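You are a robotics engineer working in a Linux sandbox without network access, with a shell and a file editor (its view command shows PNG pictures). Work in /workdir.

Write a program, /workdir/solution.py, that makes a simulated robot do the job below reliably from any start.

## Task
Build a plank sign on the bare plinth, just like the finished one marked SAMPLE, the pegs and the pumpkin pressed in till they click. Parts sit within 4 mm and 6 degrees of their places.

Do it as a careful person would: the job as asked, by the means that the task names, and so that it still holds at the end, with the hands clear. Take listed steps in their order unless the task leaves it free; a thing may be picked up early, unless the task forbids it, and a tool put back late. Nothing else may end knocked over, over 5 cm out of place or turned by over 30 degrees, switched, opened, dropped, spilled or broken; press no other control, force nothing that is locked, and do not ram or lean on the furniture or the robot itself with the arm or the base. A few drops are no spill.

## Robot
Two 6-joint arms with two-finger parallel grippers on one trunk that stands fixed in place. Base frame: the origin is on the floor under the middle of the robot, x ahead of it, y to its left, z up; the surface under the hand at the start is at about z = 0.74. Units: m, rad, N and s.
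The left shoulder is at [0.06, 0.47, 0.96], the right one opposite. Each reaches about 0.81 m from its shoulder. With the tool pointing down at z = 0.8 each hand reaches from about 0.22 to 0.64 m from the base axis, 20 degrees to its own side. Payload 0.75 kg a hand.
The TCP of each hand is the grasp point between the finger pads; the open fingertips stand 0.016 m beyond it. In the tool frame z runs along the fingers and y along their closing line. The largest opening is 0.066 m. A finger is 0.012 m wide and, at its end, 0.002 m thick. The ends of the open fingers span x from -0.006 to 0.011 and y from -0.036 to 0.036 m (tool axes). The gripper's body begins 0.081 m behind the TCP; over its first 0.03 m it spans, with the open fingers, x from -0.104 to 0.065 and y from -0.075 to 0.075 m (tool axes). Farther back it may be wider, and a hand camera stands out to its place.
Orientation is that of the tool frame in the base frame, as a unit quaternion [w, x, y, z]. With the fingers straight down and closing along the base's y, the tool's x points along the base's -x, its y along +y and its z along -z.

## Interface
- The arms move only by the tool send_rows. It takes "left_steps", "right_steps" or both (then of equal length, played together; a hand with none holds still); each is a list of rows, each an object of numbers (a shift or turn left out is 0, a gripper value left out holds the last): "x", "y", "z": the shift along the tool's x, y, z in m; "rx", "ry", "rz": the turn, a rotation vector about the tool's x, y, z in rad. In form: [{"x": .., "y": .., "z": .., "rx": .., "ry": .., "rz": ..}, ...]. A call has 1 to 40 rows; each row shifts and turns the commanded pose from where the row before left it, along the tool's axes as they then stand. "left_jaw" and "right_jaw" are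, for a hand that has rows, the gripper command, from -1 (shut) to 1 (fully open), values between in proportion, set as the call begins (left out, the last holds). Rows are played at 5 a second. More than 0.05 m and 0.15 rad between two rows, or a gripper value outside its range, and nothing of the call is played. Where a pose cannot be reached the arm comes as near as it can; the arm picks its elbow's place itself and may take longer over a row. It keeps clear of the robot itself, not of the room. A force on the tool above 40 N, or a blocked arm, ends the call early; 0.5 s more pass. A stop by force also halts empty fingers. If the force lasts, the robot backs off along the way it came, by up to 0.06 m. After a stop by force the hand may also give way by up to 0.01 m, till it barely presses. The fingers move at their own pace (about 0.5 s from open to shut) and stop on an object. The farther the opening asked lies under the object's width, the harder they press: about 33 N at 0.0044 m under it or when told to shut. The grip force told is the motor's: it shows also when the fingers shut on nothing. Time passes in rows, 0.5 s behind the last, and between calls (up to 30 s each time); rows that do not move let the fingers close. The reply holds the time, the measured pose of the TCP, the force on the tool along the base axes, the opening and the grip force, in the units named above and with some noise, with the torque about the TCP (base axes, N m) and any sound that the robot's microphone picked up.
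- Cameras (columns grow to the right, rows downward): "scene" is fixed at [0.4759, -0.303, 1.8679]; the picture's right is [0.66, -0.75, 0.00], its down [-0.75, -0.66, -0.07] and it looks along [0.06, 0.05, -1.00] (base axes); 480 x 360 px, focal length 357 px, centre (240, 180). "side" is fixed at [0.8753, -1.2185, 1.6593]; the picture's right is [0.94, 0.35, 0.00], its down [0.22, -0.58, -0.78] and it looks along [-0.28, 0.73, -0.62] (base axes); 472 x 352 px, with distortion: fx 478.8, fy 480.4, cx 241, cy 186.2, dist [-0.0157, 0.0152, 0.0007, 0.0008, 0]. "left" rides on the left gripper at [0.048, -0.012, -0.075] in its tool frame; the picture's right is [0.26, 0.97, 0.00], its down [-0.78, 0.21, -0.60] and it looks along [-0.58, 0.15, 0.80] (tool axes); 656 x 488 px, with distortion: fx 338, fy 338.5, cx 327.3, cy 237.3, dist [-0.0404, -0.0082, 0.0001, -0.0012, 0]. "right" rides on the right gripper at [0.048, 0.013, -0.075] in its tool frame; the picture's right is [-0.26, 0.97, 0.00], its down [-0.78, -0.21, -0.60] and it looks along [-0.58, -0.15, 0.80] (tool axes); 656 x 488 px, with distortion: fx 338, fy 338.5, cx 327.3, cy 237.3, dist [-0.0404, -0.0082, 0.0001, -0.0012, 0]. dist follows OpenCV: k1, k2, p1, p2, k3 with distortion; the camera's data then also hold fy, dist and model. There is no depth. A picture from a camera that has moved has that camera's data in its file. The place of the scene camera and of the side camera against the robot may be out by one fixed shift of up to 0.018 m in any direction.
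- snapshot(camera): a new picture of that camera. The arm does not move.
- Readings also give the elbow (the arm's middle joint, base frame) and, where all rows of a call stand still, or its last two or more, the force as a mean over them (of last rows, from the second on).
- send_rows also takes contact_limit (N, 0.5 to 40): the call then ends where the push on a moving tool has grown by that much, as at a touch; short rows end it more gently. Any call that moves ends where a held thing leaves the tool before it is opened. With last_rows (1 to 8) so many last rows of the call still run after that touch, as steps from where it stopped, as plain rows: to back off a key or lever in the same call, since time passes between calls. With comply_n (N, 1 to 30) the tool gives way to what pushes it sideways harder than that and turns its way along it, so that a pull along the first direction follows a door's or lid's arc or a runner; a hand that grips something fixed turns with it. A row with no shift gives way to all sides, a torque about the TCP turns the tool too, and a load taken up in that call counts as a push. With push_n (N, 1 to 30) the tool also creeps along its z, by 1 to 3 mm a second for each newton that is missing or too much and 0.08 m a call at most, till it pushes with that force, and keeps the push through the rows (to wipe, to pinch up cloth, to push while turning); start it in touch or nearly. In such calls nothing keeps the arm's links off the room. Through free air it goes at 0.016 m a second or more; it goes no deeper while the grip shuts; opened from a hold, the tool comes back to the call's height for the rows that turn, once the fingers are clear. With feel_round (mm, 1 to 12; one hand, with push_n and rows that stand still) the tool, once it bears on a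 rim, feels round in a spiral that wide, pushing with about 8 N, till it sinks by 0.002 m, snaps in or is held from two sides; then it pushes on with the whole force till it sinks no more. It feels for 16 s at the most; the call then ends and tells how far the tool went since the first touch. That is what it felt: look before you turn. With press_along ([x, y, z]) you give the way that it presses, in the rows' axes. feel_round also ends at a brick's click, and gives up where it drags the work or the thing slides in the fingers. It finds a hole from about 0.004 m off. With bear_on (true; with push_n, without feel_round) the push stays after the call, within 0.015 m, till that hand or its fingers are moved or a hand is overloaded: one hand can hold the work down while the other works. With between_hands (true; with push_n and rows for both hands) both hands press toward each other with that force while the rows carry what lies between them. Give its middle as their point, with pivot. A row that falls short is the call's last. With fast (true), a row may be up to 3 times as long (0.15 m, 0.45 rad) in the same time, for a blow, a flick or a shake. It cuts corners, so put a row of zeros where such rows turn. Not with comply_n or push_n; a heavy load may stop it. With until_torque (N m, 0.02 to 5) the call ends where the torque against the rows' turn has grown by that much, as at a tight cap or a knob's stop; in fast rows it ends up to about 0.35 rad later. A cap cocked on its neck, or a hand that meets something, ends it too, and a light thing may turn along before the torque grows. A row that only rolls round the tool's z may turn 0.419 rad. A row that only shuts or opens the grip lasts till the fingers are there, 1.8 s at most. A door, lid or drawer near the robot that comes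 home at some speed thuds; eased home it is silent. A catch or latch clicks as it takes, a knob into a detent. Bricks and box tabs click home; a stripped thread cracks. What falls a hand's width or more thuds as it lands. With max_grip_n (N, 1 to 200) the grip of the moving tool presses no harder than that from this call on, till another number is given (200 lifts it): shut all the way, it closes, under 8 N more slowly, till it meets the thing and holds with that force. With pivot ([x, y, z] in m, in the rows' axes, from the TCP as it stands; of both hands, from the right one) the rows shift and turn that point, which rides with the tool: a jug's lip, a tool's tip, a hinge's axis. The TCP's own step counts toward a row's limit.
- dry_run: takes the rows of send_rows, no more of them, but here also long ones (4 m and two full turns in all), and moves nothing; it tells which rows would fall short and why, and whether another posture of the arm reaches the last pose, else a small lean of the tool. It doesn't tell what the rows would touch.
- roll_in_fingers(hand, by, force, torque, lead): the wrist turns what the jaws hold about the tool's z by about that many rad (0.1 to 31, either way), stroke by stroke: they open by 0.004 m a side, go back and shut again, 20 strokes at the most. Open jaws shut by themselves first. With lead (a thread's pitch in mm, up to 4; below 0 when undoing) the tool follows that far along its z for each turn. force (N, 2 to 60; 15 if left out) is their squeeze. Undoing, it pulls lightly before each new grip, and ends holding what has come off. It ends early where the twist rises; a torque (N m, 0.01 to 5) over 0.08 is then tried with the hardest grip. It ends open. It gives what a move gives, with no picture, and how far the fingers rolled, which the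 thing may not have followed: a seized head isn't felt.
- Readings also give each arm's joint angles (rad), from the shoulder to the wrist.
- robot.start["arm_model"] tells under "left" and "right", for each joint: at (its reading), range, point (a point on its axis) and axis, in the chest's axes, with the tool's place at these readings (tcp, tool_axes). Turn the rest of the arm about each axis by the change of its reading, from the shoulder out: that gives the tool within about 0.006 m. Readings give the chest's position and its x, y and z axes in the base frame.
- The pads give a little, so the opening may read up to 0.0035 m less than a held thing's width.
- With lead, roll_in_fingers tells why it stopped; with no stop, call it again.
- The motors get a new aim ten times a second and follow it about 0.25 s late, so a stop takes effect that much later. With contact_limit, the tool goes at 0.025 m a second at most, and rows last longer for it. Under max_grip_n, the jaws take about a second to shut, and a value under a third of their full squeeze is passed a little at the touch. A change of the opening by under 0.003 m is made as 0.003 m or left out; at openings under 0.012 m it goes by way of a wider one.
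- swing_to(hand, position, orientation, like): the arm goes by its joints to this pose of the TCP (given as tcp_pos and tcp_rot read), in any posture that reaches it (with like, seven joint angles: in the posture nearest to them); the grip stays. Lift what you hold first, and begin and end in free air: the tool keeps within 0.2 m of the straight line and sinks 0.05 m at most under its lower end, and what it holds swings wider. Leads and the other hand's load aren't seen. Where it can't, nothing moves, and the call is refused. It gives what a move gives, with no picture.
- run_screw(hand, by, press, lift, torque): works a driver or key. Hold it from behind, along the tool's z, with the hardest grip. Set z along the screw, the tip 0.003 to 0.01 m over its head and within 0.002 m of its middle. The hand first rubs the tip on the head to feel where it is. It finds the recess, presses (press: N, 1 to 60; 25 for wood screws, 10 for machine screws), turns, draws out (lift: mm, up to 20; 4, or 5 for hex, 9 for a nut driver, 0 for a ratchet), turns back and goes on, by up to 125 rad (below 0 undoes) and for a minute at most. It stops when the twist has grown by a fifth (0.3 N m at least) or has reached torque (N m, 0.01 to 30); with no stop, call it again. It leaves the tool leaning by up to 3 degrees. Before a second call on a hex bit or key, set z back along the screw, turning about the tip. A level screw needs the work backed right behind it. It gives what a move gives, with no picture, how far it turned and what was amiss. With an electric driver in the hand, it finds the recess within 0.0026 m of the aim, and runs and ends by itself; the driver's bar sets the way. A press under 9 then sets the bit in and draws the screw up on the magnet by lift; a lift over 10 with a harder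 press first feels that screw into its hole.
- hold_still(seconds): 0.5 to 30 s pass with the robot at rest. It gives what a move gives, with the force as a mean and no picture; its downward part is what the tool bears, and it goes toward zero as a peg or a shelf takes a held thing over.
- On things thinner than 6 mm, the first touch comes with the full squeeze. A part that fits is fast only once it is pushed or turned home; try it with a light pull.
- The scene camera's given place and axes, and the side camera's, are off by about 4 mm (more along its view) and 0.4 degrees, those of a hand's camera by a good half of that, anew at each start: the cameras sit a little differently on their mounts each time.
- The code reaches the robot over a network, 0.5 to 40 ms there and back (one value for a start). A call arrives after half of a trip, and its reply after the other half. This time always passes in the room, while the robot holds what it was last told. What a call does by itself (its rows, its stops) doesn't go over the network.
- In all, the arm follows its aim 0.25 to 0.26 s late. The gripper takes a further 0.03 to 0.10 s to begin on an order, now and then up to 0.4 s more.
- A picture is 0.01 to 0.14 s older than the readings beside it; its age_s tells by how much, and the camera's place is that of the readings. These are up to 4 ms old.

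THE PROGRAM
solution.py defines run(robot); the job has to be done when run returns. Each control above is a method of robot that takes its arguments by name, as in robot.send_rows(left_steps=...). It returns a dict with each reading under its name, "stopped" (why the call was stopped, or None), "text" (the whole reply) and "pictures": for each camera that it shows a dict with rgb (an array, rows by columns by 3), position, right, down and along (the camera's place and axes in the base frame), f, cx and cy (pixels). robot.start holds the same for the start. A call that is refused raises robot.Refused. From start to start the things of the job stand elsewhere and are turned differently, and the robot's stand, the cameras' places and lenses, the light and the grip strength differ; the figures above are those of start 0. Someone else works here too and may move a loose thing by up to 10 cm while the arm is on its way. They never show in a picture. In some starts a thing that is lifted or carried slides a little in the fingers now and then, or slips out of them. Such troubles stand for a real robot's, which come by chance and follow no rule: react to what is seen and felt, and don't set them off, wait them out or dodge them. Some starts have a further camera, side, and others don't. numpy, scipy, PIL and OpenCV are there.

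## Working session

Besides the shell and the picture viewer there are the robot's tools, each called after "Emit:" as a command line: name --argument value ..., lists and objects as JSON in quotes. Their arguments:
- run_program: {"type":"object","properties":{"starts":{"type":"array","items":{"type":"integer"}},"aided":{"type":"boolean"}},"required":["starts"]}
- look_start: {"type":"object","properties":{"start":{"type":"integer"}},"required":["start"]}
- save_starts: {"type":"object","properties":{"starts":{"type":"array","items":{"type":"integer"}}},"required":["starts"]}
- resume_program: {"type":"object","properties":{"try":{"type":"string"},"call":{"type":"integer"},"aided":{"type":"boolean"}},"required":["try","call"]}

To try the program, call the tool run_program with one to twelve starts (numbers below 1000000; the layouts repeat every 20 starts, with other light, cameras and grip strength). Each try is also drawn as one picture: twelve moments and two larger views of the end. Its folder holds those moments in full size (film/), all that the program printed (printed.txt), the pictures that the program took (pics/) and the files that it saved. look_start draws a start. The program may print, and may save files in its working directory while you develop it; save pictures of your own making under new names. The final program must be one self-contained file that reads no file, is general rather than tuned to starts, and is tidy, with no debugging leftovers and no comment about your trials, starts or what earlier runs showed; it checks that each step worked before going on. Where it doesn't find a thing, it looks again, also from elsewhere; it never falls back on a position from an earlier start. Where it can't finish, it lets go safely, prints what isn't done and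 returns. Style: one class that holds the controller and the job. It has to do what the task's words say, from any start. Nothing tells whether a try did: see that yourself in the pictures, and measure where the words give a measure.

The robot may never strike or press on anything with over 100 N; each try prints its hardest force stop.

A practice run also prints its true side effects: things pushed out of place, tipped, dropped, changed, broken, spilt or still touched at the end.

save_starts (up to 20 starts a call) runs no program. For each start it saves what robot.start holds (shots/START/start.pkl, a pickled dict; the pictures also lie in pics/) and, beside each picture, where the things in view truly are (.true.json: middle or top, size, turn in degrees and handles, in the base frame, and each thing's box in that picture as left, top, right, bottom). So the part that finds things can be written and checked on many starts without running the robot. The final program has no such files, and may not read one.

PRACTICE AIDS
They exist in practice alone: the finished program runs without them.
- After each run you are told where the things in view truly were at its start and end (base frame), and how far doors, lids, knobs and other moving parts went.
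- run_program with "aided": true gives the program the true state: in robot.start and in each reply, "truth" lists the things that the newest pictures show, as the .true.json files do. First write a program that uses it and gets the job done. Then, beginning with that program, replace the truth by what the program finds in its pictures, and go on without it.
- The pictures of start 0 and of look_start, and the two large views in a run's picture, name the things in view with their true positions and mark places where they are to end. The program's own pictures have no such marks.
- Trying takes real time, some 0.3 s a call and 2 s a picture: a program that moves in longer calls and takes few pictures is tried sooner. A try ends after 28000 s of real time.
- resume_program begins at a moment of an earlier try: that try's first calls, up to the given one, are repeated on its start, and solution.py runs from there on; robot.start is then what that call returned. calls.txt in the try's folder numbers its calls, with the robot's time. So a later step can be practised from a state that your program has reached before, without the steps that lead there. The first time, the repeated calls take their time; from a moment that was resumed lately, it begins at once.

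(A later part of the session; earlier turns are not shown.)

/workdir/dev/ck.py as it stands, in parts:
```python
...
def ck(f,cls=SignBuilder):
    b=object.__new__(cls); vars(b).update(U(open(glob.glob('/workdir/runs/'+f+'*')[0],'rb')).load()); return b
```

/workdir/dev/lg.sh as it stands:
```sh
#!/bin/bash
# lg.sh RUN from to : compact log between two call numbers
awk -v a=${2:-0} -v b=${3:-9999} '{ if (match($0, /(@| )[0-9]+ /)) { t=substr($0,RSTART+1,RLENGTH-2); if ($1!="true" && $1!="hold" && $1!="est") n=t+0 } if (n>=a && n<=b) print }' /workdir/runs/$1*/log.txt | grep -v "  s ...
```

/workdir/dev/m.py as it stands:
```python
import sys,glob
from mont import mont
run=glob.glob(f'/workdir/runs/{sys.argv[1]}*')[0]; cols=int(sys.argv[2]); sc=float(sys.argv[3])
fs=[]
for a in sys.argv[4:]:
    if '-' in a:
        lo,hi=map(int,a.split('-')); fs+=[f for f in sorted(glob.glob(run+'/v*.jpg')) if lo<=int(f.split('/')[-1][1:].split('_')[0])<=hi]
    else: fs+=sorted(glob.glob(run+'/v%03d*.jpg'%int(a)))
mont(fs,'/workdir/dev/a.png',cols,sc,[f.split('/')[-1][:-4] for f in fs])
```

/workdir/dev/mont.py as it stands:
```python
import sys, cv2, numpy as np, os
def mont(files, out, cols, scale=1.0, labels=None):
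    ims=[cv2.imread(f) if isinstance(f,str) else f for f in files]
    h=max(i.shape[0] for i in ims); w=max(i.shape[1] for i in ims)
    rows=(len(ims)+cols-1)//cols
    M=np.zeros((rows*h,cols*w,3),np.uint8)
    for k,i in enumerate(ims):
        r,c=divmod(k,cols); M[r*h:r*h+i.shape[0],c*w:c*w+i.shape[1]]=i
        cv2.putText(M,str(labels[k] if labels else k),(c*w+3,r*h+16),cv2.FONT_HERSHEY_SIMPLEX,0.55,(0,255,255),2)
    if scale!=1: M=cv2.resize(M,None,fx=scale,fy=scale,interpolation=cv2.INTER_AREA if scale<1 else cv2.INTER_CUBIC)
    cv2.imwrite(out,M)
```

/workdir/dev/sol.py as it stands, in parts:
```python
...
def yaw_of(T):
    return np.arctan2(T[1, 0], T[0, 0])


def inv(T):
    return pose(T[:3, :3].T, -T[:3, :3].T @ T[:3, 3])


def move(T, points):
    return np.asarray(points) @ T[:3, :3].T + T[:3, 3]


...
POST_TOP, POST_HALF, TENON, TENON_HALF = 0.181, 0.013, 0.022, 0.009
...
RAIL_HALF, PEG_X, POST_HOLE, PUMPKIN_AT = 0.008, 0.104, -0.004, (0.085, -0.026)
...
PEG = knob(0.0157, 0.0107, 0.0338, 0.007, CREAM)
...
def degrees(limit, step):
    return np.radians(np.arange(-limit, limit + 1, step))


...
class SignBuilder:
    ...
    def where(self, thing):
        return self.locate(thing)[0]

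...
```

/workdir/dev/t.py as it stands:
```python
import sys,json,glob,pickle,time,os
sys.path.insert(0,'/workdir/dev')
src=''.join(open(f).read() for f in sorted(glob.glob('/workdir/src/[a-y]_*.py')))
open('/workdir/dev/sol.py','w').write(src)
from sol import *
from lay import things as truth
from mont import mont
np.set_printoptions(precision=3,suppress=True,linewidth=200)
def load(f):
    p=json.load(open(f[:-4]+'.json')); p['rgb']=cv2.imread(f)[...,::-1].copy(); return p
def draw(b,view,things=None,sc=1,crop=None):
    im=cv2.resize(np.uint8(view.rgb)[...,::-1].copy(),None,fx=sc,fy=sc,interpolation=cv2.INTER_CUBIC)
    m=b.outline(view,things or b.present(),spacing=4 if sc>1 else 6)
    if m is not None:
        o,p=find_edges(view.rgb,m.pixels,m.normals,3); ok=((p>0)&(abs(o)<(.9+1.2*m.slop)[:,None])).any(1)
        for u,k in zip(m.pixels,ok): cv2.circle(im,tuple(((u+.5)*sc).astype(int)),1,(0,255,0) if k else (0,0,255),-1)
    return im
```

View /workdir/dev/a.png

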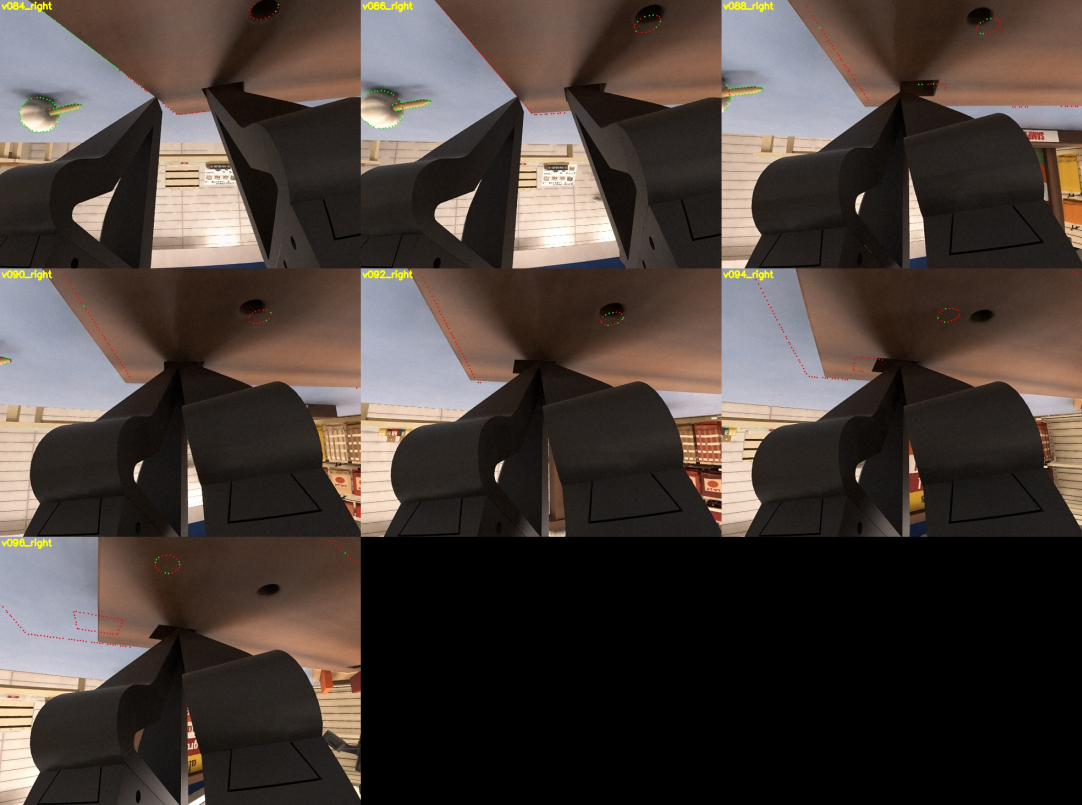

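```bash
cd /workdir/dev; ./lg.sh 045_start135 290 340 | cut -c1-200; python m.py 045_start135 3 0.6 350 352 354 359 364 376 391 403 408
```

```text
 watch 291 in hand [0.1 0 0.4] mm [0.2 0.1 -0.2] deg scatter [0.1, 0.2]
 settle 294 tries 3 left 0.9
 guide 296 f 0 miss [0.1 1.5 0.8] rot [0.3 0 0.2] w 31.2
 guide 297 f 1 miss [0.2 1.3 -0.1] rot [0.2 -0 0.2] w 31.2
> release rail plinth @297 t=785
 est rail True [1.4 1.2 -0.4] mm [-0.1 -0.2 0.2] deg
 true sign cap rail [1 23 215] 0 0
> mount peg @300 t=790
> pick @300 t=790
 hold right cost 1.2 at [0 0 1.7] z [0.87 0 -0.5 ] y [0 1 0] skew 1
 settle 307 tries 1 left 2.3
 settle 308 tries 1 left 1.7
 shut 309 w 29.1 grip 23.900
 guide 312 f 0 miss [1.4 -2.4 1.2] rot [0.1 -0.4 0.1] w 29.1
 watch 316 in hand [-0.1 -0.1 0.1] mm [-0.1 1.3 -0.8] deg scatter [0.3, 0.4]
 settle 318 tries 2 left 1.0
 guide 319 f 0 miss [1.5 1.7 -0.8] rot [-0.2 0 -0.2] w 29.1
 guide 320 f 3 miss [0.5 -0.7 -5.3] rot [-0.6 -0.1 0 ] w 28.9
 settle 323 tries 2 left 1.1
 guide 324 f 0 miss [1.1 1.1 5.7] rot [0.6 0.2 -0.1] w 28.9
 guide 325 f 3 miss [0.1 0.3 1.5] rot [-0 0.1 0 ] w 28.9
 guide 326 f 6 miss [0.1 2.1 1.9] rot [0.3 0.2 -0.1] w 28.9
 guide 327 f 9 miss [-0.3 1.5 2 ] rot [0.2 0.2 -0.2] w 28.9
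 guide 329 f 4 miss [0.1 1.4 4.1] rot [0.6 0.3 -0.2] w 28.9
 guide 330 f 8 miss [0.1 1.9 3.5] rot [0.4 0.3 -0.3] w 28.9
 HEARD 331 snap
 guide 331 f 12 miss [-0.1 0.3 -5.7] rot [-0.5 0 0.1] w 28.7
 guide 332 f 3 miss [0.1 1.5 -0.4] rot [0.1 0.2 0 ] w 28.7
> release peg plinth @332 t=876
 est peg True [0.3 -0.9 0 ] mm [0 0 -0.1] deg
 true cream pumpkin peg [105 21 224] -64 1
> mount peg @334 t=880
> pick @334 t=880
 hold right cost 2.0 at [0 0 1.9] z [-0.94 0 -0.34] y [0 1 0] skew 6
 settle 340 tries 1 left 2.8
```

View /workdir/dev/a.png

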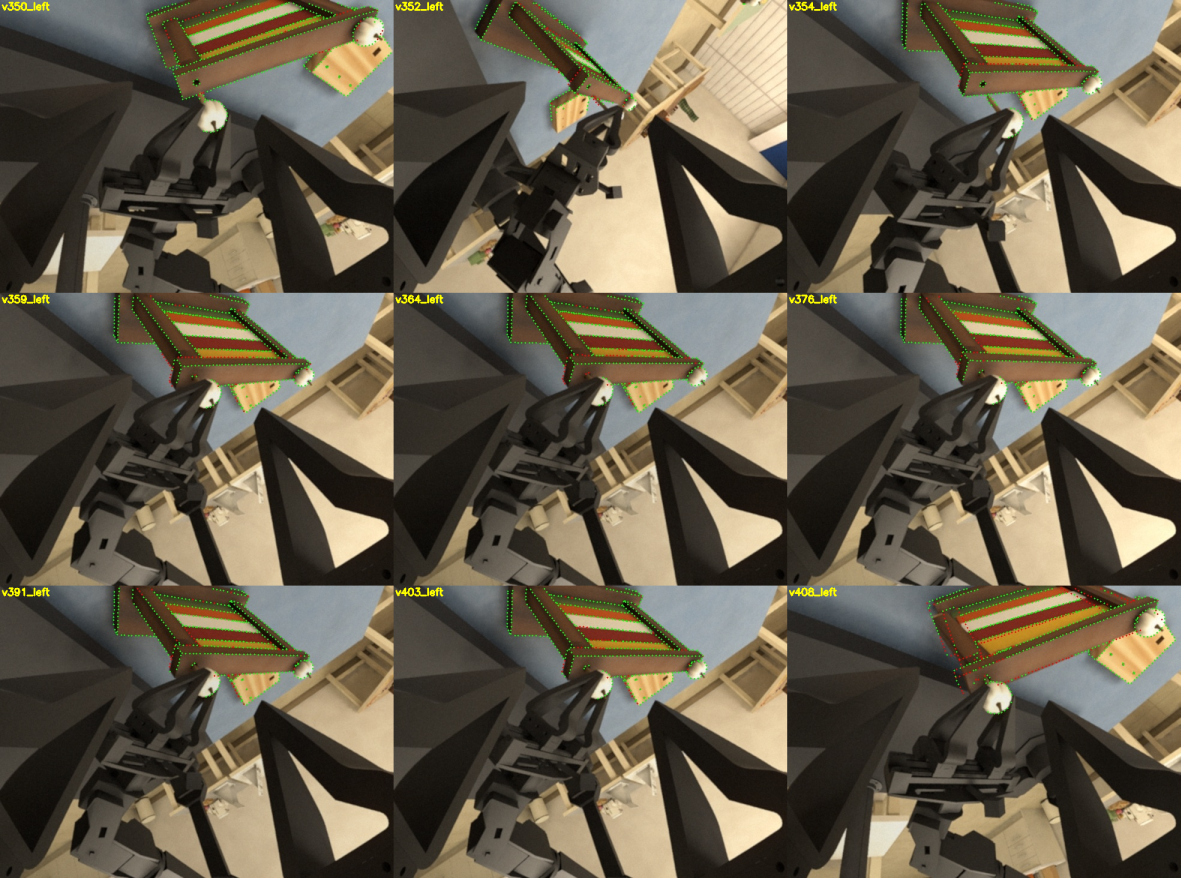

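```bash
cd /workdir/dev; cat > z2.py <<'E'
import sys,glob,cv2,numpy as np
run=glob.glob(f'/workdir/runs/{sys.argv[1]}*')[0]; x0,y0,x1,y1=map(int,sys.argv[2].split(',')); sc=float(sys.argv[3]); cols=int(sys.argv[4])
ims=[]
for a in sys.argv[5:]:
    f=sorted(glob.glob(run+'/v%03d*.jpg'%int(a)))[0]
    im=cv2.resize(cv2.imread(f)[y0:y1,x0:x1],None,fx=sc,fy=sc,interpolation=cv2.INTER_CUBIC); cv2.putText(im,a,(4,16),0,.6,(0,255,255),2); ims.append(im)
while len(ims)%cols: ims.append(0*ims[0])
cv2.imwrite('/workdir/dev/a.png',np.vstack([np.hstack(ims[i:i+cols]) for i in range(0,len(ims),cols)]))
E
python z2.py 045_start135 230,60,400,210 2.3 3 354 359 364 367 376 385 391 397 403; grep -n "see 3[5-9]" ../runs/045_start135/log.txt | cut -c1-100
```

```text
36:  see 36 right d 0.1mm 0.2deg ok: 3 bad: []
37:  see 38 right d 0.3mm 0.1deg ok: 7 bad: []
282:  see 350 left d 0.3mm 0.0deg ok: 13 bad: []
283:  see 352 left d 0.4mm 0.0deg ok: 8 bad: []
284:  see 354 left d 0.6mm 0.0deg ok: 13 bad: []
289:  see 359 left d 0.2mm 0.0deg ok: 13 bad: []
293:  see 364 left d 0.4mm 0.0deg ok: 13 bad: []
296:  see 367 left d 0.3mm 0.0deg ok: 13 bad: []
299:  see 370 left d 0.2mm 0.0deg ok: 13 bad: []
302:  see 373 left d 0.1mm 0.0deg ok: 13 bad: []
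305:  see 376 left d 0.2mm 0.0deg ok: 12 bad: []
308:  see 379 left d 0.1mm 0.0deg ok: 12 bad: []
311:  see 382 left d 0.1mm 0.0deg ok: 12 bad: []
314:  see 385 left d 0.1mm 0.0deg ok: 12 bad: []
317:  see 388 left d 0.1mm 0.0deg ok: 12 bad: []
320:  see 391 left d 0.1mm 0.0deg ok: 11 bad: []
323:  see 394 left d 0.1mm 0.0deg ok: 12 bad: []
326:  see 397 left d 0.3mm 0.0deg ok: 12 bad: []
```

View /workdir/dev/a.png

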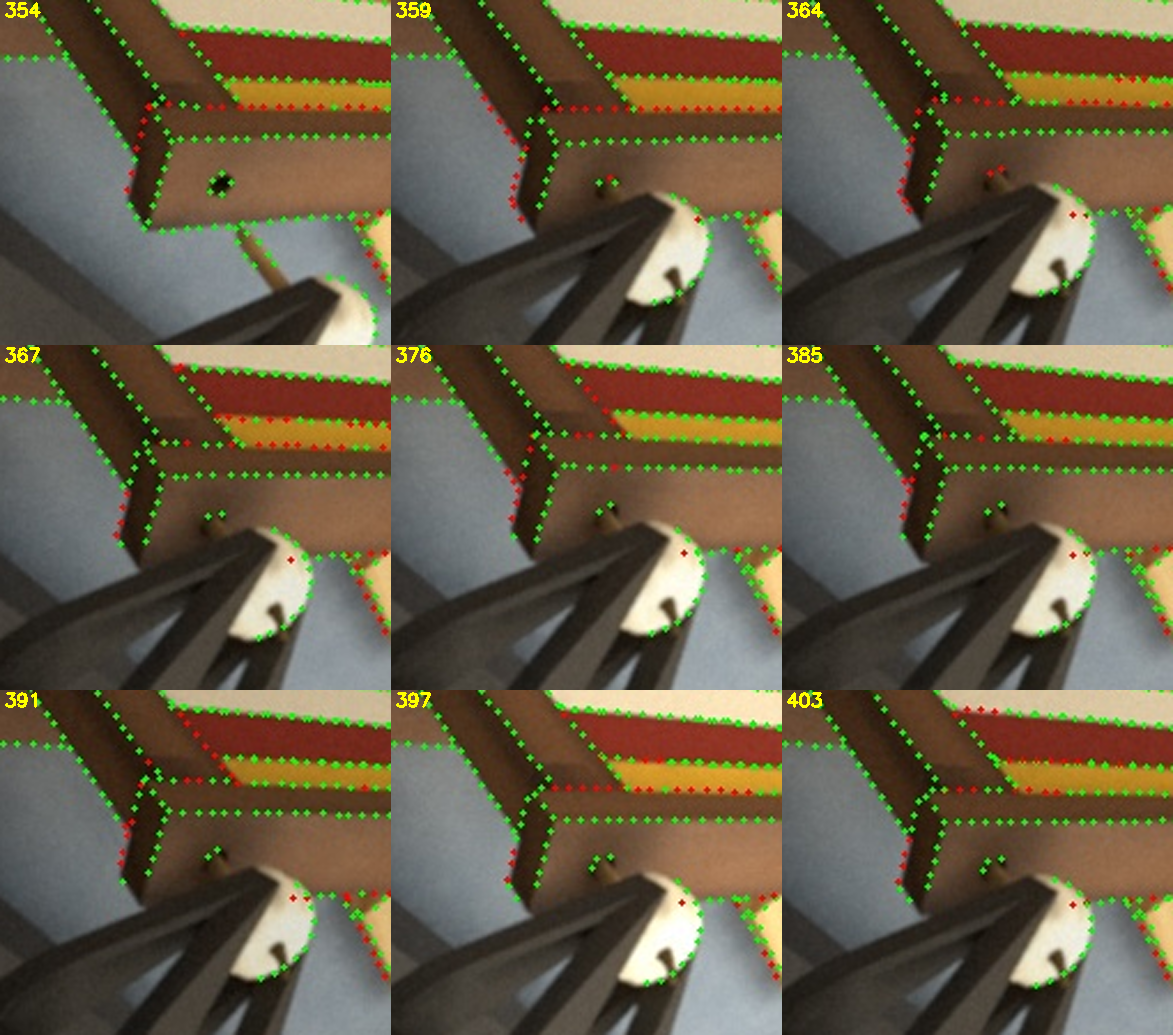

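```bash
cd /workdir/dev; cat ck.py; ls ../runs/045_start135/ck*; cat > c5.py <<'E'
from ck import *
for name in ('ck_300_mount_peg','ck_334_mount_peg','ck_404_mount_peg'):
    b=ck('045_start135/'+name); P=inv(b.where(b.plinth))
    print(name,'plinth',b.where(b.plinth)[:3,3],np.degrees(yaw_of(b.where(b.plinth))))
    for p in b.posts: print(' post hole',1e3*move(P@b.where(p),(POST_HOLE,0,POST_TOP)),'foot',1e3*move(P@b.where(p),(0,0,0)))
    for e in (-1,1): print(' rail hole',1e3*move(P@b.where(b.rail),(e*PEG_X,0,0)))
    for p in b.pegs: print(' peg tip',1e3*move(P@b.where(p),PEG.tip*Z),'axis',(P@b.where(p))[:3,2])
E
python c5.py; grep -n "true\|est" ../runs/045_start135/log.txt | tail -22 | cut -c1-120
```

```text
from t import *
import sol
FORMS={k:v for k,v in vars(sol).items() if isinstance(v,Record) and hasattr(v,'cloud')}
class U(pickle.Unpickler):
    def persistent_load(s,k): return FORMS[k]
def ck(f,cls=SignBuilder):
    b=object.__new__(cls); vars(b).update(U(open(glob.glob('/workdir/runs/'+f+'*')[0],'rb')).load()); return b
../runs/045_start135/ck_042_draw_near.pkl
../runs/045_start135/ck_056_drag.pkl
../runs/045_start135/ck_071_mount_pumpkin.pkl
../runs/045_start135/ck_098_mount_post.pkl
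../runs/045_start135/ck_125_mount_post.pkl
../runs/045_start135/ck_155_mount_plank.pkl
../runs/045_start135/ck_180_mount_plank.pkl
../runs/045_start135/ck_204_mount_plank.pkl
../runs/045_start135/ck_230_mount_plank.pkl
../runs/045_start135/ck_253_mount_plank.pkl
../runs/045_start135/ck_275_mount_rail.pkl
../runs/045_start135/ck_300_mount_peg.pkl
../runs/045_start135/ck_334_mount_peg.pkl
../runs/045_start135/ck_404_mount_peg.pkl
../runs/045_start135/ck_416_mount_peg.pkl
../runs/045_start135/ck_426_end.pkl
ck_300_mount_peg plinth [ 0.34  -0.143  0.74 ] -45.34406898508589
 post hole [-104.049   21.748  207.612] foot [-100.164   22.106   26.61 ]
 post hole [104.439  21.697 207.63 ] foot [100.154  22.051  26.636]
 rail hole [-102.646   22.917  214.213]
 rail hole [105.352  23.566 214.893]
 peg tip [ 309.275 -362.319    7.738] axis [ 0.743 -0.654  0.145]
 peg tip [431.419 -40.865  10.395] axis [-0.544  0.833  0.102]
ck_334_mount_peg plinth [ 0.34  -0.143  0.74 ] -45.35877715567333
 post hole [-104.061   21.768  207.581] foot [-100.156   22.124   26.579]
 post hole [104.511  21.667 207.604] foot [100.18   22.045  26.612]
 rail hole [-103.194   21.588  215.006]
 rail hole [104.803  22.701 215.307]
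 peg tip [104.467  22.812 190.437] axis [0. 0. 1.]
 peg tip [431.732 -40.768  10.391] axis [-0.544  0.833  0.102]
ck_404_mount_peg plinth [ 0.339 -0.143  0.74 ] -45.385823718322285
 post hole [-104.359   21.991  207.612] foot [-100.674   22.389   26.606]
 post hole [101.117  22.534 207.581] foot [101.309  21.558  26.54 ]
 rail hole [-103.686   22.291  214.91 ]
 rail hole [104.312  21.735 215.496]
 peg tip [104.969  21.464 193.606] axis [0. 0. 1.]
 peg tip [-102.222   26.371  237.55 ] axis [-0.001 -0.005  1.   ]
86:  est pumpkin True [ 0.4 -0.3 -0.1] mm [-0.  0. -0.] deg
87:  true orange wooden pumpkin [ 85. -27.  37.] 31 0
108:  est post True [-0.1 -0.   0.5] mm [0.  0.1 0.4] deg
109:  true grooved post [-99.  23. 106.] 0 0
132:  est post True [-0.1 -0.4  0.7] mm [-0.2  0.   0.1] deg
133:  true grooved post [100.  21. 106.] 179 0
151:  est plank True [ 0.  -0.2 -0.4] mm [-0.   0.  -0.1] deg
152:  true green plank [-0. 21. 44.] 0 0
169:  est plank True [ 0.3 -0.3 -0.1] mm [ 0.1  0.1 -0.1] deg
170:  true orange plank [ 1. 21. 80.] -1 0
188:  est plank True [ 0.3 -0.1  0. ] mm [-0.2 -0.1 -0. ] deg
189:  true white plank [  1.  22. 116.] 0 0
206:  est plank True [ 0.2 -0.1  0. ] mm [0.1 0.  0. ] deg
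207:  true red plank [  1.  22. 152.] 0 0
224:  est plank True [ 0.3 -0.1 -0.2] mm [-0.1 -0.1 -0. ] deg
225:  true yellow plank [  1.  22. 188.] -1 0
243:  est rail True [ 1.4  1.2 -0.4] mm [-0.1 -0.2  0.2] deg
244:  true sign cap rail [  1.  23. 215.] 0 0
272:  est peg True [ 0.3 -0.9  0. ] mm [ 0.   0.  -0.1] deg
273:  true cream pumpkin peg [105.  21. 224.] -64 1
```

```bash
cd /workdir; cat src/d_state.py; sed -n 1,60p src/a_geometry.py
```

```text
class SignBuilder:
    """The controller and the job."""

    def __init__(self, robot):
        self.robot, self.reading = robot, robot.start
        self.rng = np.random.default_rng(0)
        self.nodes, self.things, self.cov = [], [], np.zeros((0, 0))
        self.lenses, self.grounds = dict(robot.start["pictures"]), {}
        self.scene = self.node(camera_pose(self.lenses["scene"]), [0.011] * 3 + [0.007] * 3)
        self.arms, self.sounds, self.table, self.trouble, self.rack_drawn = {}, [], None, None, False
        for hand in HANDS:
            joints = robot.start["arm_model"][hand]
            shoulder = np.add(joints["point"][1], np.round(robot.start["chest position"], 2))
            camera = inv(self.read_tool(hand)) @ camera_pose(self.lenses[hand])
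            arm = self.arms[hand] = Record(
                shoulder=shift(shoulder), camera=camera, held=None, hold=None, width=OPENING,
                sense=np.sign(joints["axis"][0][2]), bias=np.zeros(6), gain=1, anchored=False, free_at=0,
                base=self.node(shift(shoulder), [0.005] * 6),
                offsets=self.node(np.zeros(6), [0.03, 0.02, 0.02, 0.05, 0.05, 0.05]),
                slack=self.node(np.eye(4), SLACK), mount=self.node(camera, [0.0025] * 3 + [0.004] * 3))
            arm.q = arm.sent = angles(inv(arm.shoulder) @ self.read_tool(hand))
        self.sample, self.plinth = self.thing("sample", SAMPLE), self.thing("plinth", PLINTH)
        self.post_rack, self.plank_rack = self.thing("post rack", POST_RACK), self.thing("plank rack", PLANK_RACK)
        self.rail, self.pumpkin = self.thing("rail", RAIL), self.thing("pumpkin", PUMPKIN)
        self.pegs = [self.thing("peg", PEG) for _ in range(2)]
        self.posts = [self.thing("post", PLAIN_POST) for _ in POST_SLOTS]
        self.planks = [self.thing("plank", PLANK) for _ in PLANK_SLOTS]
        for post, slot in zip(self.posts, POST_SLOTS):
            self.put(post, slot, (0.0005, 0.0005, 0.0001, 0.003, 0.003, 0.03), self.post_rack)
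        for plank, slot in zip(self.planks, PLANK_SLOTS):
            self.put(plank, slot, (0.002, 0.0005, 0.0002, 0.01, 0.001, 0.004), self.plank_rack)

    # ------------------------------------------------------------ the estimate

    def node(self, value, spread):
        """Six more unknowns: a pose, or an arm's joint offsets."""
        size = len(self.cov)
        made = Record(value=value, slot=slice(size, size + 6), parent=None)
        self.cov = np.pad(self.cov, (0, 6))
        self.cov[made.slot, made.slot] = np.diag(np.square(spread))
        self.nodes.append(made)
        return made

    def thing(self, name, form):
        made = self.node(np.eye(4), np.zeros(6))
        vars(made).update(name=name, form=form, colour=None, home=None, lay=X,
                          known=False, fits=None, seated=False, tries=0, misses=0)
        self.things.append(made)
        return made

    def put(self, thing, T, spread, parent=None, frame=None):
        """Takes a thing to be at T from now on, riding with a parent thing or hand."""
        thing.parent, thing.known = parent, True
        thing.value = inv(self.locate(parent)[0]) @ T
        if parent not in HANDS + (None,):
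            thing.home = parent, thing.value
        self.cov[thing.slot] = self.cov[:, thing.slot] = 0
        self.doubt(thing, spread, shift(T[:3, 3]) if frame is None else frame)

    def doubt(self, thing, spread, frame):
        """Adds uncertainty to a thing's pose, along and about the axes of a frame."""
        root = adjoint(inv(self.where(thing)) @ frame) * spread
        self.cov[thing.slot, thing.slot] += root @ root.T

    def frames(self, hand, q=None):
        """Where the links and the tool truly are when the joints read q."""
        arm = self.arms[hand]
        frames = arm.base.value @ links((arm.q if q is None else q) + arm.offsets.value)
        frames[6] = frames[6] @ arm.slack.value
        return frames

    def tool(self, hand, q=None):
        return self.frames(hand, q)[6]

    def locate(self, what, q=None):
        """The pose of a thing or hand, and how the unknowns move it."""
        if what is None:
            return np.eye(4), np.zeros((6, len(self.cov)))
        if isinstance(what, str):
            arm, frames, J = self.arms[what], self.frames(what, q), np.zeros((6, len(self.cov)))
            J[:, arm.base.slot], J[:, arm.offsets.slot] = adjoint(arm.base.value), screws(frames)
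            J[:, arm.slack.slot] = adjoint(frames[6])
            return frames[6], J
        return self.chain(*self.locate(what.parent), what)

    @staticmethod
    def chain(T, J, node):
        T = T @ node.value
        J[:, node.slot] = adjoint(T)
        return T, J

    def where(self, thing):
        return self.locate(thing)[0]

    def eye(self, view):
        if view.camera == "scene":
            return self.locate(self.scene)
        return self.chain(*self.locate(view.camera, view.q), self.arms[view.camera].mount)

    def memory(self):
        return [(node.value, node.parent) for node in self.nodes], self.cov.copy()

    def recall(self, memory, change=None):
        """Goes back to a remembered estimate, plus a change of its unknowns."""
        self.cov = memory[1].copy()
        for node, (value, parent) in zip(self.nodes, memory[0]):
            if change is not None:
                step = change[node.slot]
                value = value + step if value.ndim == 1 else value @ twist(step)
            node.value, node.parent = value, parent

    def read_tool(self, hand):
        w, x, y, z = self.reading[hand + "_tcp_rot"]
        return pose(Rotation.from_quat([x, y, z, w]).as_matrix(), self.reading[hand + "_tcp_pos"])

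    def note(self, hand, T):
        """Takes in a tool reading; what was learned of the arm's slack fades as it moves."""
        arm = self.arms[hand]
        q = angles(inv(arm.shoulder) @ T)
        keep, slot = np.exp(-np.linalg.norm(q - arm.q) / 0.5), arm.slack.slot
        arm.q, arm.slack.value = q, twist(untwist(arm.slack.value) * keep)
        self.cov[slot] *= keep
        self.cov[:, slot] *= keep
        self.cov[slot, slot] += np.diag(np.square(SLACK)) * (1 - keep ** 2)

    def limbs(self, hand, q=None, width=None):
        """An arm's bodies, fingers first, as (shape, pose)."""
        frames = self.frames(hand, q)
        finger = shift(0, (self.arms[hand].width if width is None else width) / 2, 0)
        return [(FINGER, frames[6] @ finger), (FINGER, frames[6] @ MIRROR @ finger), (PALM, frames[6]),
                (LOWER_LINK, frames[3]), (UPPER_LINK, frames[1])]

    def present(self, but=()):
        return [thing for thing in self.things
                if thing.known and getattr(thing.parent, "known", True) and not among(thing, but)]

    def placed(self, things):
        return [(thing.form, self.where(thing)) for thing in things]

    def blinds(self, view):
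        """The planes of all that can hide something from a view."""
        limbs = [limb for hand in HANDS
                 for limb in (self.limbs(hand, view.q, view.width) if hand == view.camera else self.limbs(hand))]
        things = [grown(planes_of([(form, T)]), -0.3 * form.radius if form.pieces else -0.0003)
                  for form, T in self.placed(self.present())]
        return np.vstack(things + [grown(planes_of(limbs), 0.0015), ROOM.planes[1:]])

"""Builds the plank sign on the bare plinth with two soft arms and their cameras.

A Kalman filter holds the poses of all things and the errors of arms and cameras;
every picture updates it by fitting the things' edges. A small planner picks grasps,
viewpoints and paths from that estimate, and each step is checked before the next.
"""
import itertools
import re
from types import SimpleNamespace as Record

import cv2
import numpy as np
from scipy.optimize import linear_sum_assignment
from scipy.sparse import csr_matrix
from scipy.sparse.csgraph import dijkstra
from scipy.spatial import ConvexHull
from scipy.spatial.transform import Rotation

X, Y, Z = np.eye(3)
HANDS = ("left", "right")
OTHER = {"left": "right", "right": "left"}
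TABLE = 0.74
CELL, MAP_CORNER, MAP_SIZE = 0.004, (0, -0.8), (400, 260)
SLACK = np.array([0.0005] * 3 + [0.002] * 3)
NUDGE = np.array([0.01, 0.01, 0, 0, 0, 0.08])
PLAY = np.array([0.002, 0.002, 0.002, 0.02, 0.02, 0.03])
LEAN = np.array([0.002, 0.001, 0.0005, 0.05, 0.005, 0.005])
SLIP = np.array([0.003, 0.0003, 0.003, 0.005, 0.06, 0.005])
SLIDE = np.array([0.008, 0.0005, 0.008, 0.01, 0.2, 0.01])
ROLL = np.array([0, 0, 0, 0.06, 0, 0.06])
TUMBLE = np.array([0.004, 0.004, 0.005, 0.2, 0.2, 0.2])
RACK_PULL, FAR_PLANK, TIPPED = 0.038, 2.9, 0.38
GOOD_FIT, FAIR_FIT, ROUGH, BLOCKED, HOPELESS = 0.7, 0.6, 0.0005, 8.0, 20


class Trouble(Exception):
    """A step didn't work."""


class Blocked(Trouble):
    """A step can't work as things stand."""


def among(thing, things):
    return any(thing is other for other in things)


# ---------------------------------------------------------------- rigid motions

def unit(v):
    v = np.asarray(v, float)
    return v / np.maximum(np.linalg.norm(v, axis=-1, keepdims=True), 1e-12)


def wrap(angle):
    return (angle + np.pi) % (2 * np.pi) - np.pi


def pose(axes=None, place=(0, 0, 0)):
    T = np.eye(4)
```

```bash
cd /workdir/dev; cat > an3.py <<'E'
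import re,glob,sys
what=sys.argv[1]
for f in sorted(glob.glob('/workdir/runs/04[345]_*/log.txt')):
    on=False; out=[]
    for l in open(f):
        if l.startswith('> mount'):
            if on and out: print(f.split('/')[-2][:3],f.split('/')[-2][9:],n,' '.join(out)[:330])
            on=what in l; out=[]; n=l.split('@')[1].split()[0]; w=False
        if not on: continue
        if 'watch' in l: w=True; continue
        if not w: continue
        m=re.match(r'\s+guide (\d+) f ([\d.]+) miss \[(.*?)\]',l)
        if m:
            v=[float(x) for x in m[3].split()]; out.append(f"{m[2][:2].rstrip('.')}:{v[2]:.1f}" if m[2]!='0' else f"({v[2]:.1f})")
        elif 'settle' in l: out.append('|')
        elif 'HEARD' in l: out.append(l.split()[-1].upper())
        elif l.startswith('!!'): out.append('!!'+l.split(' the ')[1][:18].strip())
    if on and out: print(f.split('/')[-2][:3],f.split('/')[-2][9:],n,' '.join(out)[:330])
E
python an3.py peg | cut -c1-210
```

```text
043 40 306 | (-0.5) 3:-0.8 | (4.9) 3:2.2 6:1.5 9:2.5 4:3.8 8:-4.3 SNAP 12:-0.1 3:-0.0
043 40 342 | (1.7) 3:-3.2 | (5.9) 3:1.0 6:1.8 9:2.2 4:4.0 8:-0.3 SNAP 12:-3.4 3:0.0
043 42 305 | (-0.9) 3:-1.8 | (6.5) 3:3.0 (6.4) 3:2.8 (6.6) 3:2.9 (6.7) 3:2.7 (6.7) 3:2.9 (6.8) 3:2.9 (6.9) 3:3.0 (7.2) 3:2.7 (7.0) 3:3.1 (7.0) 3:2.7 (7.0) 3:3.0 (6.9) 3:2.9 (6.8) 3:2.9 (7.0) 3:2.8 !!peg doesn't
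043 42 372 | (1.8) 3:-7.2 | (5.5) 3:0.9 6:2.0 9:1.5 4:4.1 8:3.9 SNAP 12:-7.1 3:0.0
043 42 397 | (-1.4) 3:-4.8 | (10.1) 3:-3.0 6:1.2 9:0.4 4:2.9 SNAP 8:-4.2 3:0.0
043 47 307 | (-1.3) 3:-1.2 | (4.9) 3:1.6 6:2.1 9:-5.4 4:2.8 SNAP 8:0.8 3:0.1
043 47 341 | (0.5) 3:-2.4 | (10.8) 3:-3.2 6:1.4 SNAP 9:-7.8 3:-0.4
044 103 303 | (5.8) 3:3.0 (5.7) 3:2.9 (1.7) 3:-5.4 | (5.9) 3:2.9 (6.3) 3:2.8 (6.3) 3:3.0 (3.8) 3:2.9 6:2.9 9:1.9 4:3.8 8:4.0 SNAP 12:-7.6 3:-0.2
044 103 354 | (1.3) 3:-3.3 | (4.6) 3:2.2 6:1.7 9:2.2 4:3.9 8:-1.0 SNAP 12:-2.7 3:0.1
044 109 296 | (1.3) 3:-2.9 | (5.0) 3:1.5 6:1.6 9:2.3 4:4.0 8:3.7 SNAP 12:-7.2 3:0.0
044 109 328 | (-0.9) 3:-6.8 | (6.3) 3:1.3 6:1.6 9:1.5 4:4.5 8:3.5 SNAP 12:-7.5 3:0.3
044 111 294 | (-1.1) 3:-1.7 | (4.2) 3:2.1 6:1.8 9:2.2 4:4.5 8:-1.0 SNAP 12:-2.6 3:0.0
044 111 328 | (6.8) 3:2.9 (6.7) 3:2.8 (6.4) 3:3.4 (6.6) 3:3.0 (7.1) 3:2.6 (6.9) 3:3.2 (7.2) 3:2.8 (6.7) 3:2.8 (7.1) 3:3.0 (1.3) 3:-9.3 | (6.8) 3:2.8 (7.1) 3:3.0 (4.7) 3:2.5 6:1.5 SNAP 9:-8.6 3:-0.8
044 112 347 | (0.1) 3:-4.2 | (4.2) 3:2.6 6:1.9 9:1.7 4:0.6 SNAP 8:-3.2 3:-0.3
044 112 379 | (-0.5) 3:-4.6 | (5.5) 3:1.6 6:1.8 9:2.3 4:4.0 8:3.9 SNAP 12:-7.4 3:-0.0
044 116 314 | (-0.5) 3:-5.2 | (6.3) 3:1.2 6:1.5 9:2.1 4:4.0 8:4.1 SNAP 12:-7.7 3:-0.0
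044 117 309 | (-0.7) 3:-5.4 | (6.7) 3:0.5 6:2.8 9:1.4 4:4.3 8:3.7 SNAP 12:-7.2 3:-0.1
044 117 363 | (-2.0) | (8.6) 3:-1.1 6:1.1 9:2.0 4:4.0 8:3.9 SNAP 12:-7.4 3:0.0
045 121 374 !!fingers have no ro
045 121 393 | (-1.0) 3:-6.0 | (3.9) 3:1.4 6:2.2 9:-5.9 4:2.4 SNAP 8:-0.1 3:0.1
045 121 417 | (1.0) 3:-8.4 | (3.8) 3:1.7 6:1.4 SNAP 9:-8.4 3:0.0
045 124 413 | (-1.5) 3:-0.5 | (7.6) 3:-0.9 6:1.4 9:2.2 4:4.3 8:-4.9 SNAP 12:0.6 3:0.2
045 124 449 | (1.4) 3:-3.3 | (7.9) 3:-0.0 6:0.3 9:2.1 4:4.0 8:3.7 SNAP 12:-7.2 3:-0.2
045 125 442 | (-1.6) | (2.8) 3:2.7 6:2.2 9:-2.0 SNAP 4:-1.7 3:-0.3
045 125 470 | (-0.3) 3:-8.0 | (5.2) 3:2.8 6:3.0 9:2.9 (2.4) 3:3.1 6:2.8 9:2.1 4:4.0 8:3.6 SNAP 12:-7.7 3:0.1
045 126 303 | (-0.8) 3:-1.9 | (4.7) 3:1.7 6:1.6 9:2.4 4:4.0 8:3.9 SNAP 12:-7.4 3:0.1
045 126 335 | (2.1) 3:-8.4 | (10.2) 3:-2.5 6:1.4 9:1.9 4:4.1 8:3.7 SNAP 12:-7.6 3:0.1
045 130 312 | (-0.8) 3:-4.0 | (3.5) 3:1.9 6:2.2 9:2.0 4:4.1 8:3.8 SNAP 12:-7.2 3:0.1
045 130 346 | (0.3) 3:-8.9 | (5.6) 3:2.1 6:1.8 9:1.9 4:4.1 8:4.0 SNAP 12:-7.4 3:-0.0
045 133 323 | (-0.9) 3:-2.1 | (4.3) 3:2.2 6:1.9 9:2.1 4:4.3 8:-5.2 SNAP 12:0.6 3:0.0
045 133 360 | (-0.5) 3:-1.7 | (8.9) 3:-1.3 6:1.3 SNAP 9:-8.6 3:-0.0
045 134 308 | (1.2) 3:-7.1 | (3.8) 3:1.9 6:1.9 SNAP 9:-7.5 3:-0.5
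045 134 340 | (-0.9) 3:-7.1 | (4.6) 3:1.8 6:1.7 9:-6.5 SNAP 4:1.9 3:-0.0
045 135 300 | (-0.8) 3:-5.3 | (5.7) 3:1.5 6:1.9 9:2.0 4:4.1 8:3.5 SNAP 12:-5.7 3:-0.4
045 135 334 | (-1.3) 3:-4.6 | (5.3) 3:3.0 (5.3) 3:2.8 (5.6) 3:3.2 (5.5) 3:2.9 (5.5) 3:3.1 (5.5) 3:2.7 (5.3) 3:3.1 (5.6) 3:2.9 (5.5) 3:3.0 (5.5) 3:3.0 (5.6) 3:2.9 (5.3) 3:3.0 (5.6) 3:3.0 (5.3) 3:3.1 !!peg doesn'
045 136 379 | (-0.3) 3:-1.9 | (4.4) 3:1.7 6:2.3 9:1.6 4:4.0 8:2.3 SNAP 12:-5.9 3:-0.1
045 138 307 | (-0.9) 3:-1.4 | (4.5) 3:1.7 6:2.3 9:2.2 4:3.9 8:3.9 SNAP 12:-7.4 3:-0.1
045 138 339 | (-0.9) 3:-6.5 | (4.8) 3:2.8 6:1.6 9:1.9 4:4.0 8:4.1 SNAP 12:-7.9 3:0.3
045 139 299 | (-0.6) 3:-7.6 | (5.8) 3:1.2 6:1.6 9:2.0 4:4.1 8:3.9 SNAP 12:-7.8 3:0.1
045 139 334 | (-0.4) 3:-7.7 | (5.0) 3:2.3 6:1.7 9:1.6 4:4.2 8:3.6 SNAP 12:-7.4 3:0.3
```

```bash
cd /workdir/dev; python an3.py pumpkin | cut -c1-200
```

```text
043 40 93 | (1.4) 3:-4.2 4:-2.1 8:1.6 12:1.3 SNAP 15:-0.6 3:-0.1
043 42 99 | (-1.3) 3:-5.1 4:1.7 8:1.7 SNAP 12:0.3 3:-0.1
043 47 139 | (-0.8) 3:-3.8 4:-0.2 8:1.8 12:1.9 SNAP 15:0.4 3:0.4
043 78 153 | (0.4) 3:-2.4 4:-2.3 8:2.0 SNAP 12:0.5 3:-0.0
044 103 86 | (0.7) 3:-2.0 4:-3.1 8:2.4 SNAP 12:1.1 3:-0.2
044 109 60 | (2.3) 3:-3.7 4:-2.9 8:2.0 SNAP 12:-0.3 3:0.1
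044 110 87 | (-0.4) 3:-3.6 4:-0.6 SNAP 8:0.8 3:0.1
044 111 83 | (-0.6) 3:-1.8 4:-2.6 8:1.8 SNAP 12:0.9 3:-0.0
044 112 74 | (-0.9) 3:-2.2 4:-1.3 8:1.8 SNAP 12:0.4 3:0.1
044 116 93 | (2.6) 3:-4.3 4:-2.8 8:2.0 SNAP 12:1.1 3:-0.1
044 117 73 | (4.2) 3:-3.2 4:-3.1 8:0.8 SNAP 12:0.5 3:0.0
044 118 131 | (-0.4) 3:-1.7 4:-2.6 8:1.5 12:1.2 SNAP 15:-0.1 3:-0.1
045 121 90 !!fingers have no ro
045 121 128 | (0.2) 3:-2.5 4:-2.1 8:2.0 SNAP 12:1.0 3:0.1
045 124 90 | (7.0) 3:3.0 (6.9) 3:2.9 (3.0) 3:-5.3 4:-2.9 8:1.2 12:0.4 15:-1.0 18:-1.4 21:-4.5 23:-5.5 !!pumpkin doesn't cl
045 124 163 | (1.3) 3:-2.5 4:-1.0 8:0.9 SNAP 12:0.3 3:0.2
045 125 75 | (-0.6) 3:-3.3 4:-0.3 8:1.7 12:-1.2 15:-1.3 18:-1.4 21:-1.5 23:-1.6 23:-1.6 !!pumpkin doesn't cl
045 125 120 | (0.5) 3:-1.6 4:-2.9 8:1.6 12:1.4 15:1.4 18:1.4 21:1.4 23:1.2 23:1.3 !!pumpkin doesn't cl
045 125 141 | (2.1) 3:-2.9 4:-2.2 8:1.5 12:-0.5 15:-0.7 18:-0.8 21:-0.9 23:-0.8 23:-0.9 !!pumpkin doesn't cl
045 125 177 !!fingers have no ro
045 125 243 | (0.0) 3:-1.3 4:-2.5 8:1.7 12:-1.2 15:-3.0 18:-3.0 21:-3.0 23:-3.0 23:-3.0 !!pumpkin doesn't cl
045 125 271 !!fingers have no ro
045 125 283 | (1.2) 3:-1.2 4:-1.9 8:1.4 SNAP 12:1.4 3:0.0
045 126 73 | (-0.6) 3:-3.5 4:-1.0 8:1.4 SNAP 12:0.4 3:0.1
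045 128 120 | (0.4) 3:-6.3 4:1.9 8:2.1 SNAP 12:1.0 3:0.2
045 130 88 | (-0.2) 3:-4.5 4:0.0 SNAP 8:0.8 3:0.1
045 133 118 | (3.8) 3:-3.1 4:-3.0 8:1.6 SNAP 12:1.0 3:0.0
045 134 71 | (-0.3) 3:-2.8 4:-1.1 8:2.2 12:1.8 SNAP 15:0.9 3:0.2
045 135 71 | (-1.7) 4:-4.2 8:2.0 SNAP 12:0.7 3:-0.0
045 136 92 !!fingers have no ro
045 136 120 !!fingers have no ro
045 136 214 | (0.3) 3:-0.5 4:-2.3 8:1.5 12:1.6 SNAP 15:0.6 3:0.3
045 138 135 | (1.4) 3:-5.7 4:-0.0 8:1.9 SNAP 12:-1.3 3:-0.2
045 139 94 | (-0.9) 3:-3.5 4:-0.6 8:1.5 SNAP 12:0.4 3:0.1
```

```bash
cd /workdir/dev; ./lg.sh 045_start136 405 451 | cut -c1-200; python m.py 045_start136 3 0.6 412-451; ls ../runs/045_start136/ck_4*
```

```text
 guide 405 f 0 miss [-2.8 -0.3 0.8] rot [0.1 -0.3 -0.1] w 28.6
 watch 410 in hand [-0.2 0 0.5] mm [-0.2 -0.6 0.1] deg scatter [0.3, 0.3]
 settle 412 tries 2 left 1.7
 guide 413 f 0 miss [1.2 -0.2 -0.3] rot [0.1 -0.1 0.2] w 28.6
 guide 414 f 3 miss [-0.1 -0.7 -1.9] rot [0.2 0.2 0.1] w 28.6
 settle 416 tries 1 left 0.6
 guide 417 f 0 miss [0.9 -1.3 4.4] rot [-0.6 -0.1 0.3] w 28.6
 guide 418 f 3 miss [1 -1.2 1.7] rot [-0.1 -0.1 -0 ] w 28.6
 guide 419 f 6 miss [1.1 -3 2.3] rot [-0.3 -0.1 0.3] w 28.6
 guide 420 f 9 miss [-0.3 -1.7 1.6] rot [-0.3 0.1 0.1] w 28.6
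 guide 422 f 4 miss [0.2 -1.2 4 ] rot [-0.5 -0.2 0.1] w 28.6
 guide 423 f 8 miss [-0.3 0.1 2.3] rot [-0.1 -0.1 0.1] w 28.6
 HEARD 424 snap
 guide 424 f 12 miss [0.2 0.4 -5.9] rot [-0 0.4 0.1] w 28.5
 guide 425 f 3 miss [0.6 -0 -0.1] rot [-0.1 0.1 0.3] w 28.5
> release peg plinth @425 t=1171
 est peg None [-1.5 0.6 0 ] mm [0 0 0] deg
 true cream pumpkin peg [-104 21 222] 74 0
> mount peg @427 t=1174
> park peg @427 t=1174
> pick @427 t=1174
 hold right cost 7.7 at [0 0 0] z [-0.57 0.8 -0.16] y [-0.14 0.1 0.99] skew 0
 settle 433 tries 1 left 2.1
 settle 434 tries 1 left 1.5
 shut 435 w 0.0 grip 22.100
! pick Trouble('the grasp missed the peg')
! park Trouble('the grasp missed the peg')
!! 437 the grasp missed the peg @ mount>mount>fetch>park>pick>grab>take_hold>take_hold
> recover left @437 t=1199
> recover right @437 t=1199
> mount peg @437 t=1199
> park peg @437 t=1199
> pick @437 t=1199
 hold right cost 7.7 at [0 0 0] z [-0.57 0.8 -0.16] y [-0.13 0.1 0.99] skew 0
 see 440 right d 0.0mm 0.0deg ok: 1 bad: ['peg']
 see 441 right d 0.0mm 0.0deg ok: 1 bad: ['peg']
 see 443 right d 0.0mm 0.0deg ok: 1 bad: ['peg']
! pick Trouble('the peg is not where it should be')
! park Trouble('the peg is not where it should be')
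!! 443 the peg is not where it should be @ mount>mount>fetch>park>pick>grab>take_hold>take_hold>lose
> recover left @443 t=1210
> recover right @443 t=1210
> mount peg @443 t=1210
> at_home peg @443 t=1210
< at_home False cpu 0.0
> search peg @446 t=1221
> fit_part peg @450 t=1234
< fit_part (True, array([0.78 , -0.18 , 0.756]), array([0.878, 0.471, 0.088])) cpu 2.0
> park peg @450 t=1234
! park Blocked("the peg can't be moved to a better place")
!! 450 the peg can't be moved to a better place @ mount>mount>fetch>park
> recover left @450 t=1234
> recover right @450 t=1234
../runs/045_start136/ck_427_mount_peg.pkl
../runs/045_start136/ck_437_mount_peg.pkl
../runs/045_start136/ck_443_mount_peg.pkl
../runs/045_start136/ck_451_end.pkl
```

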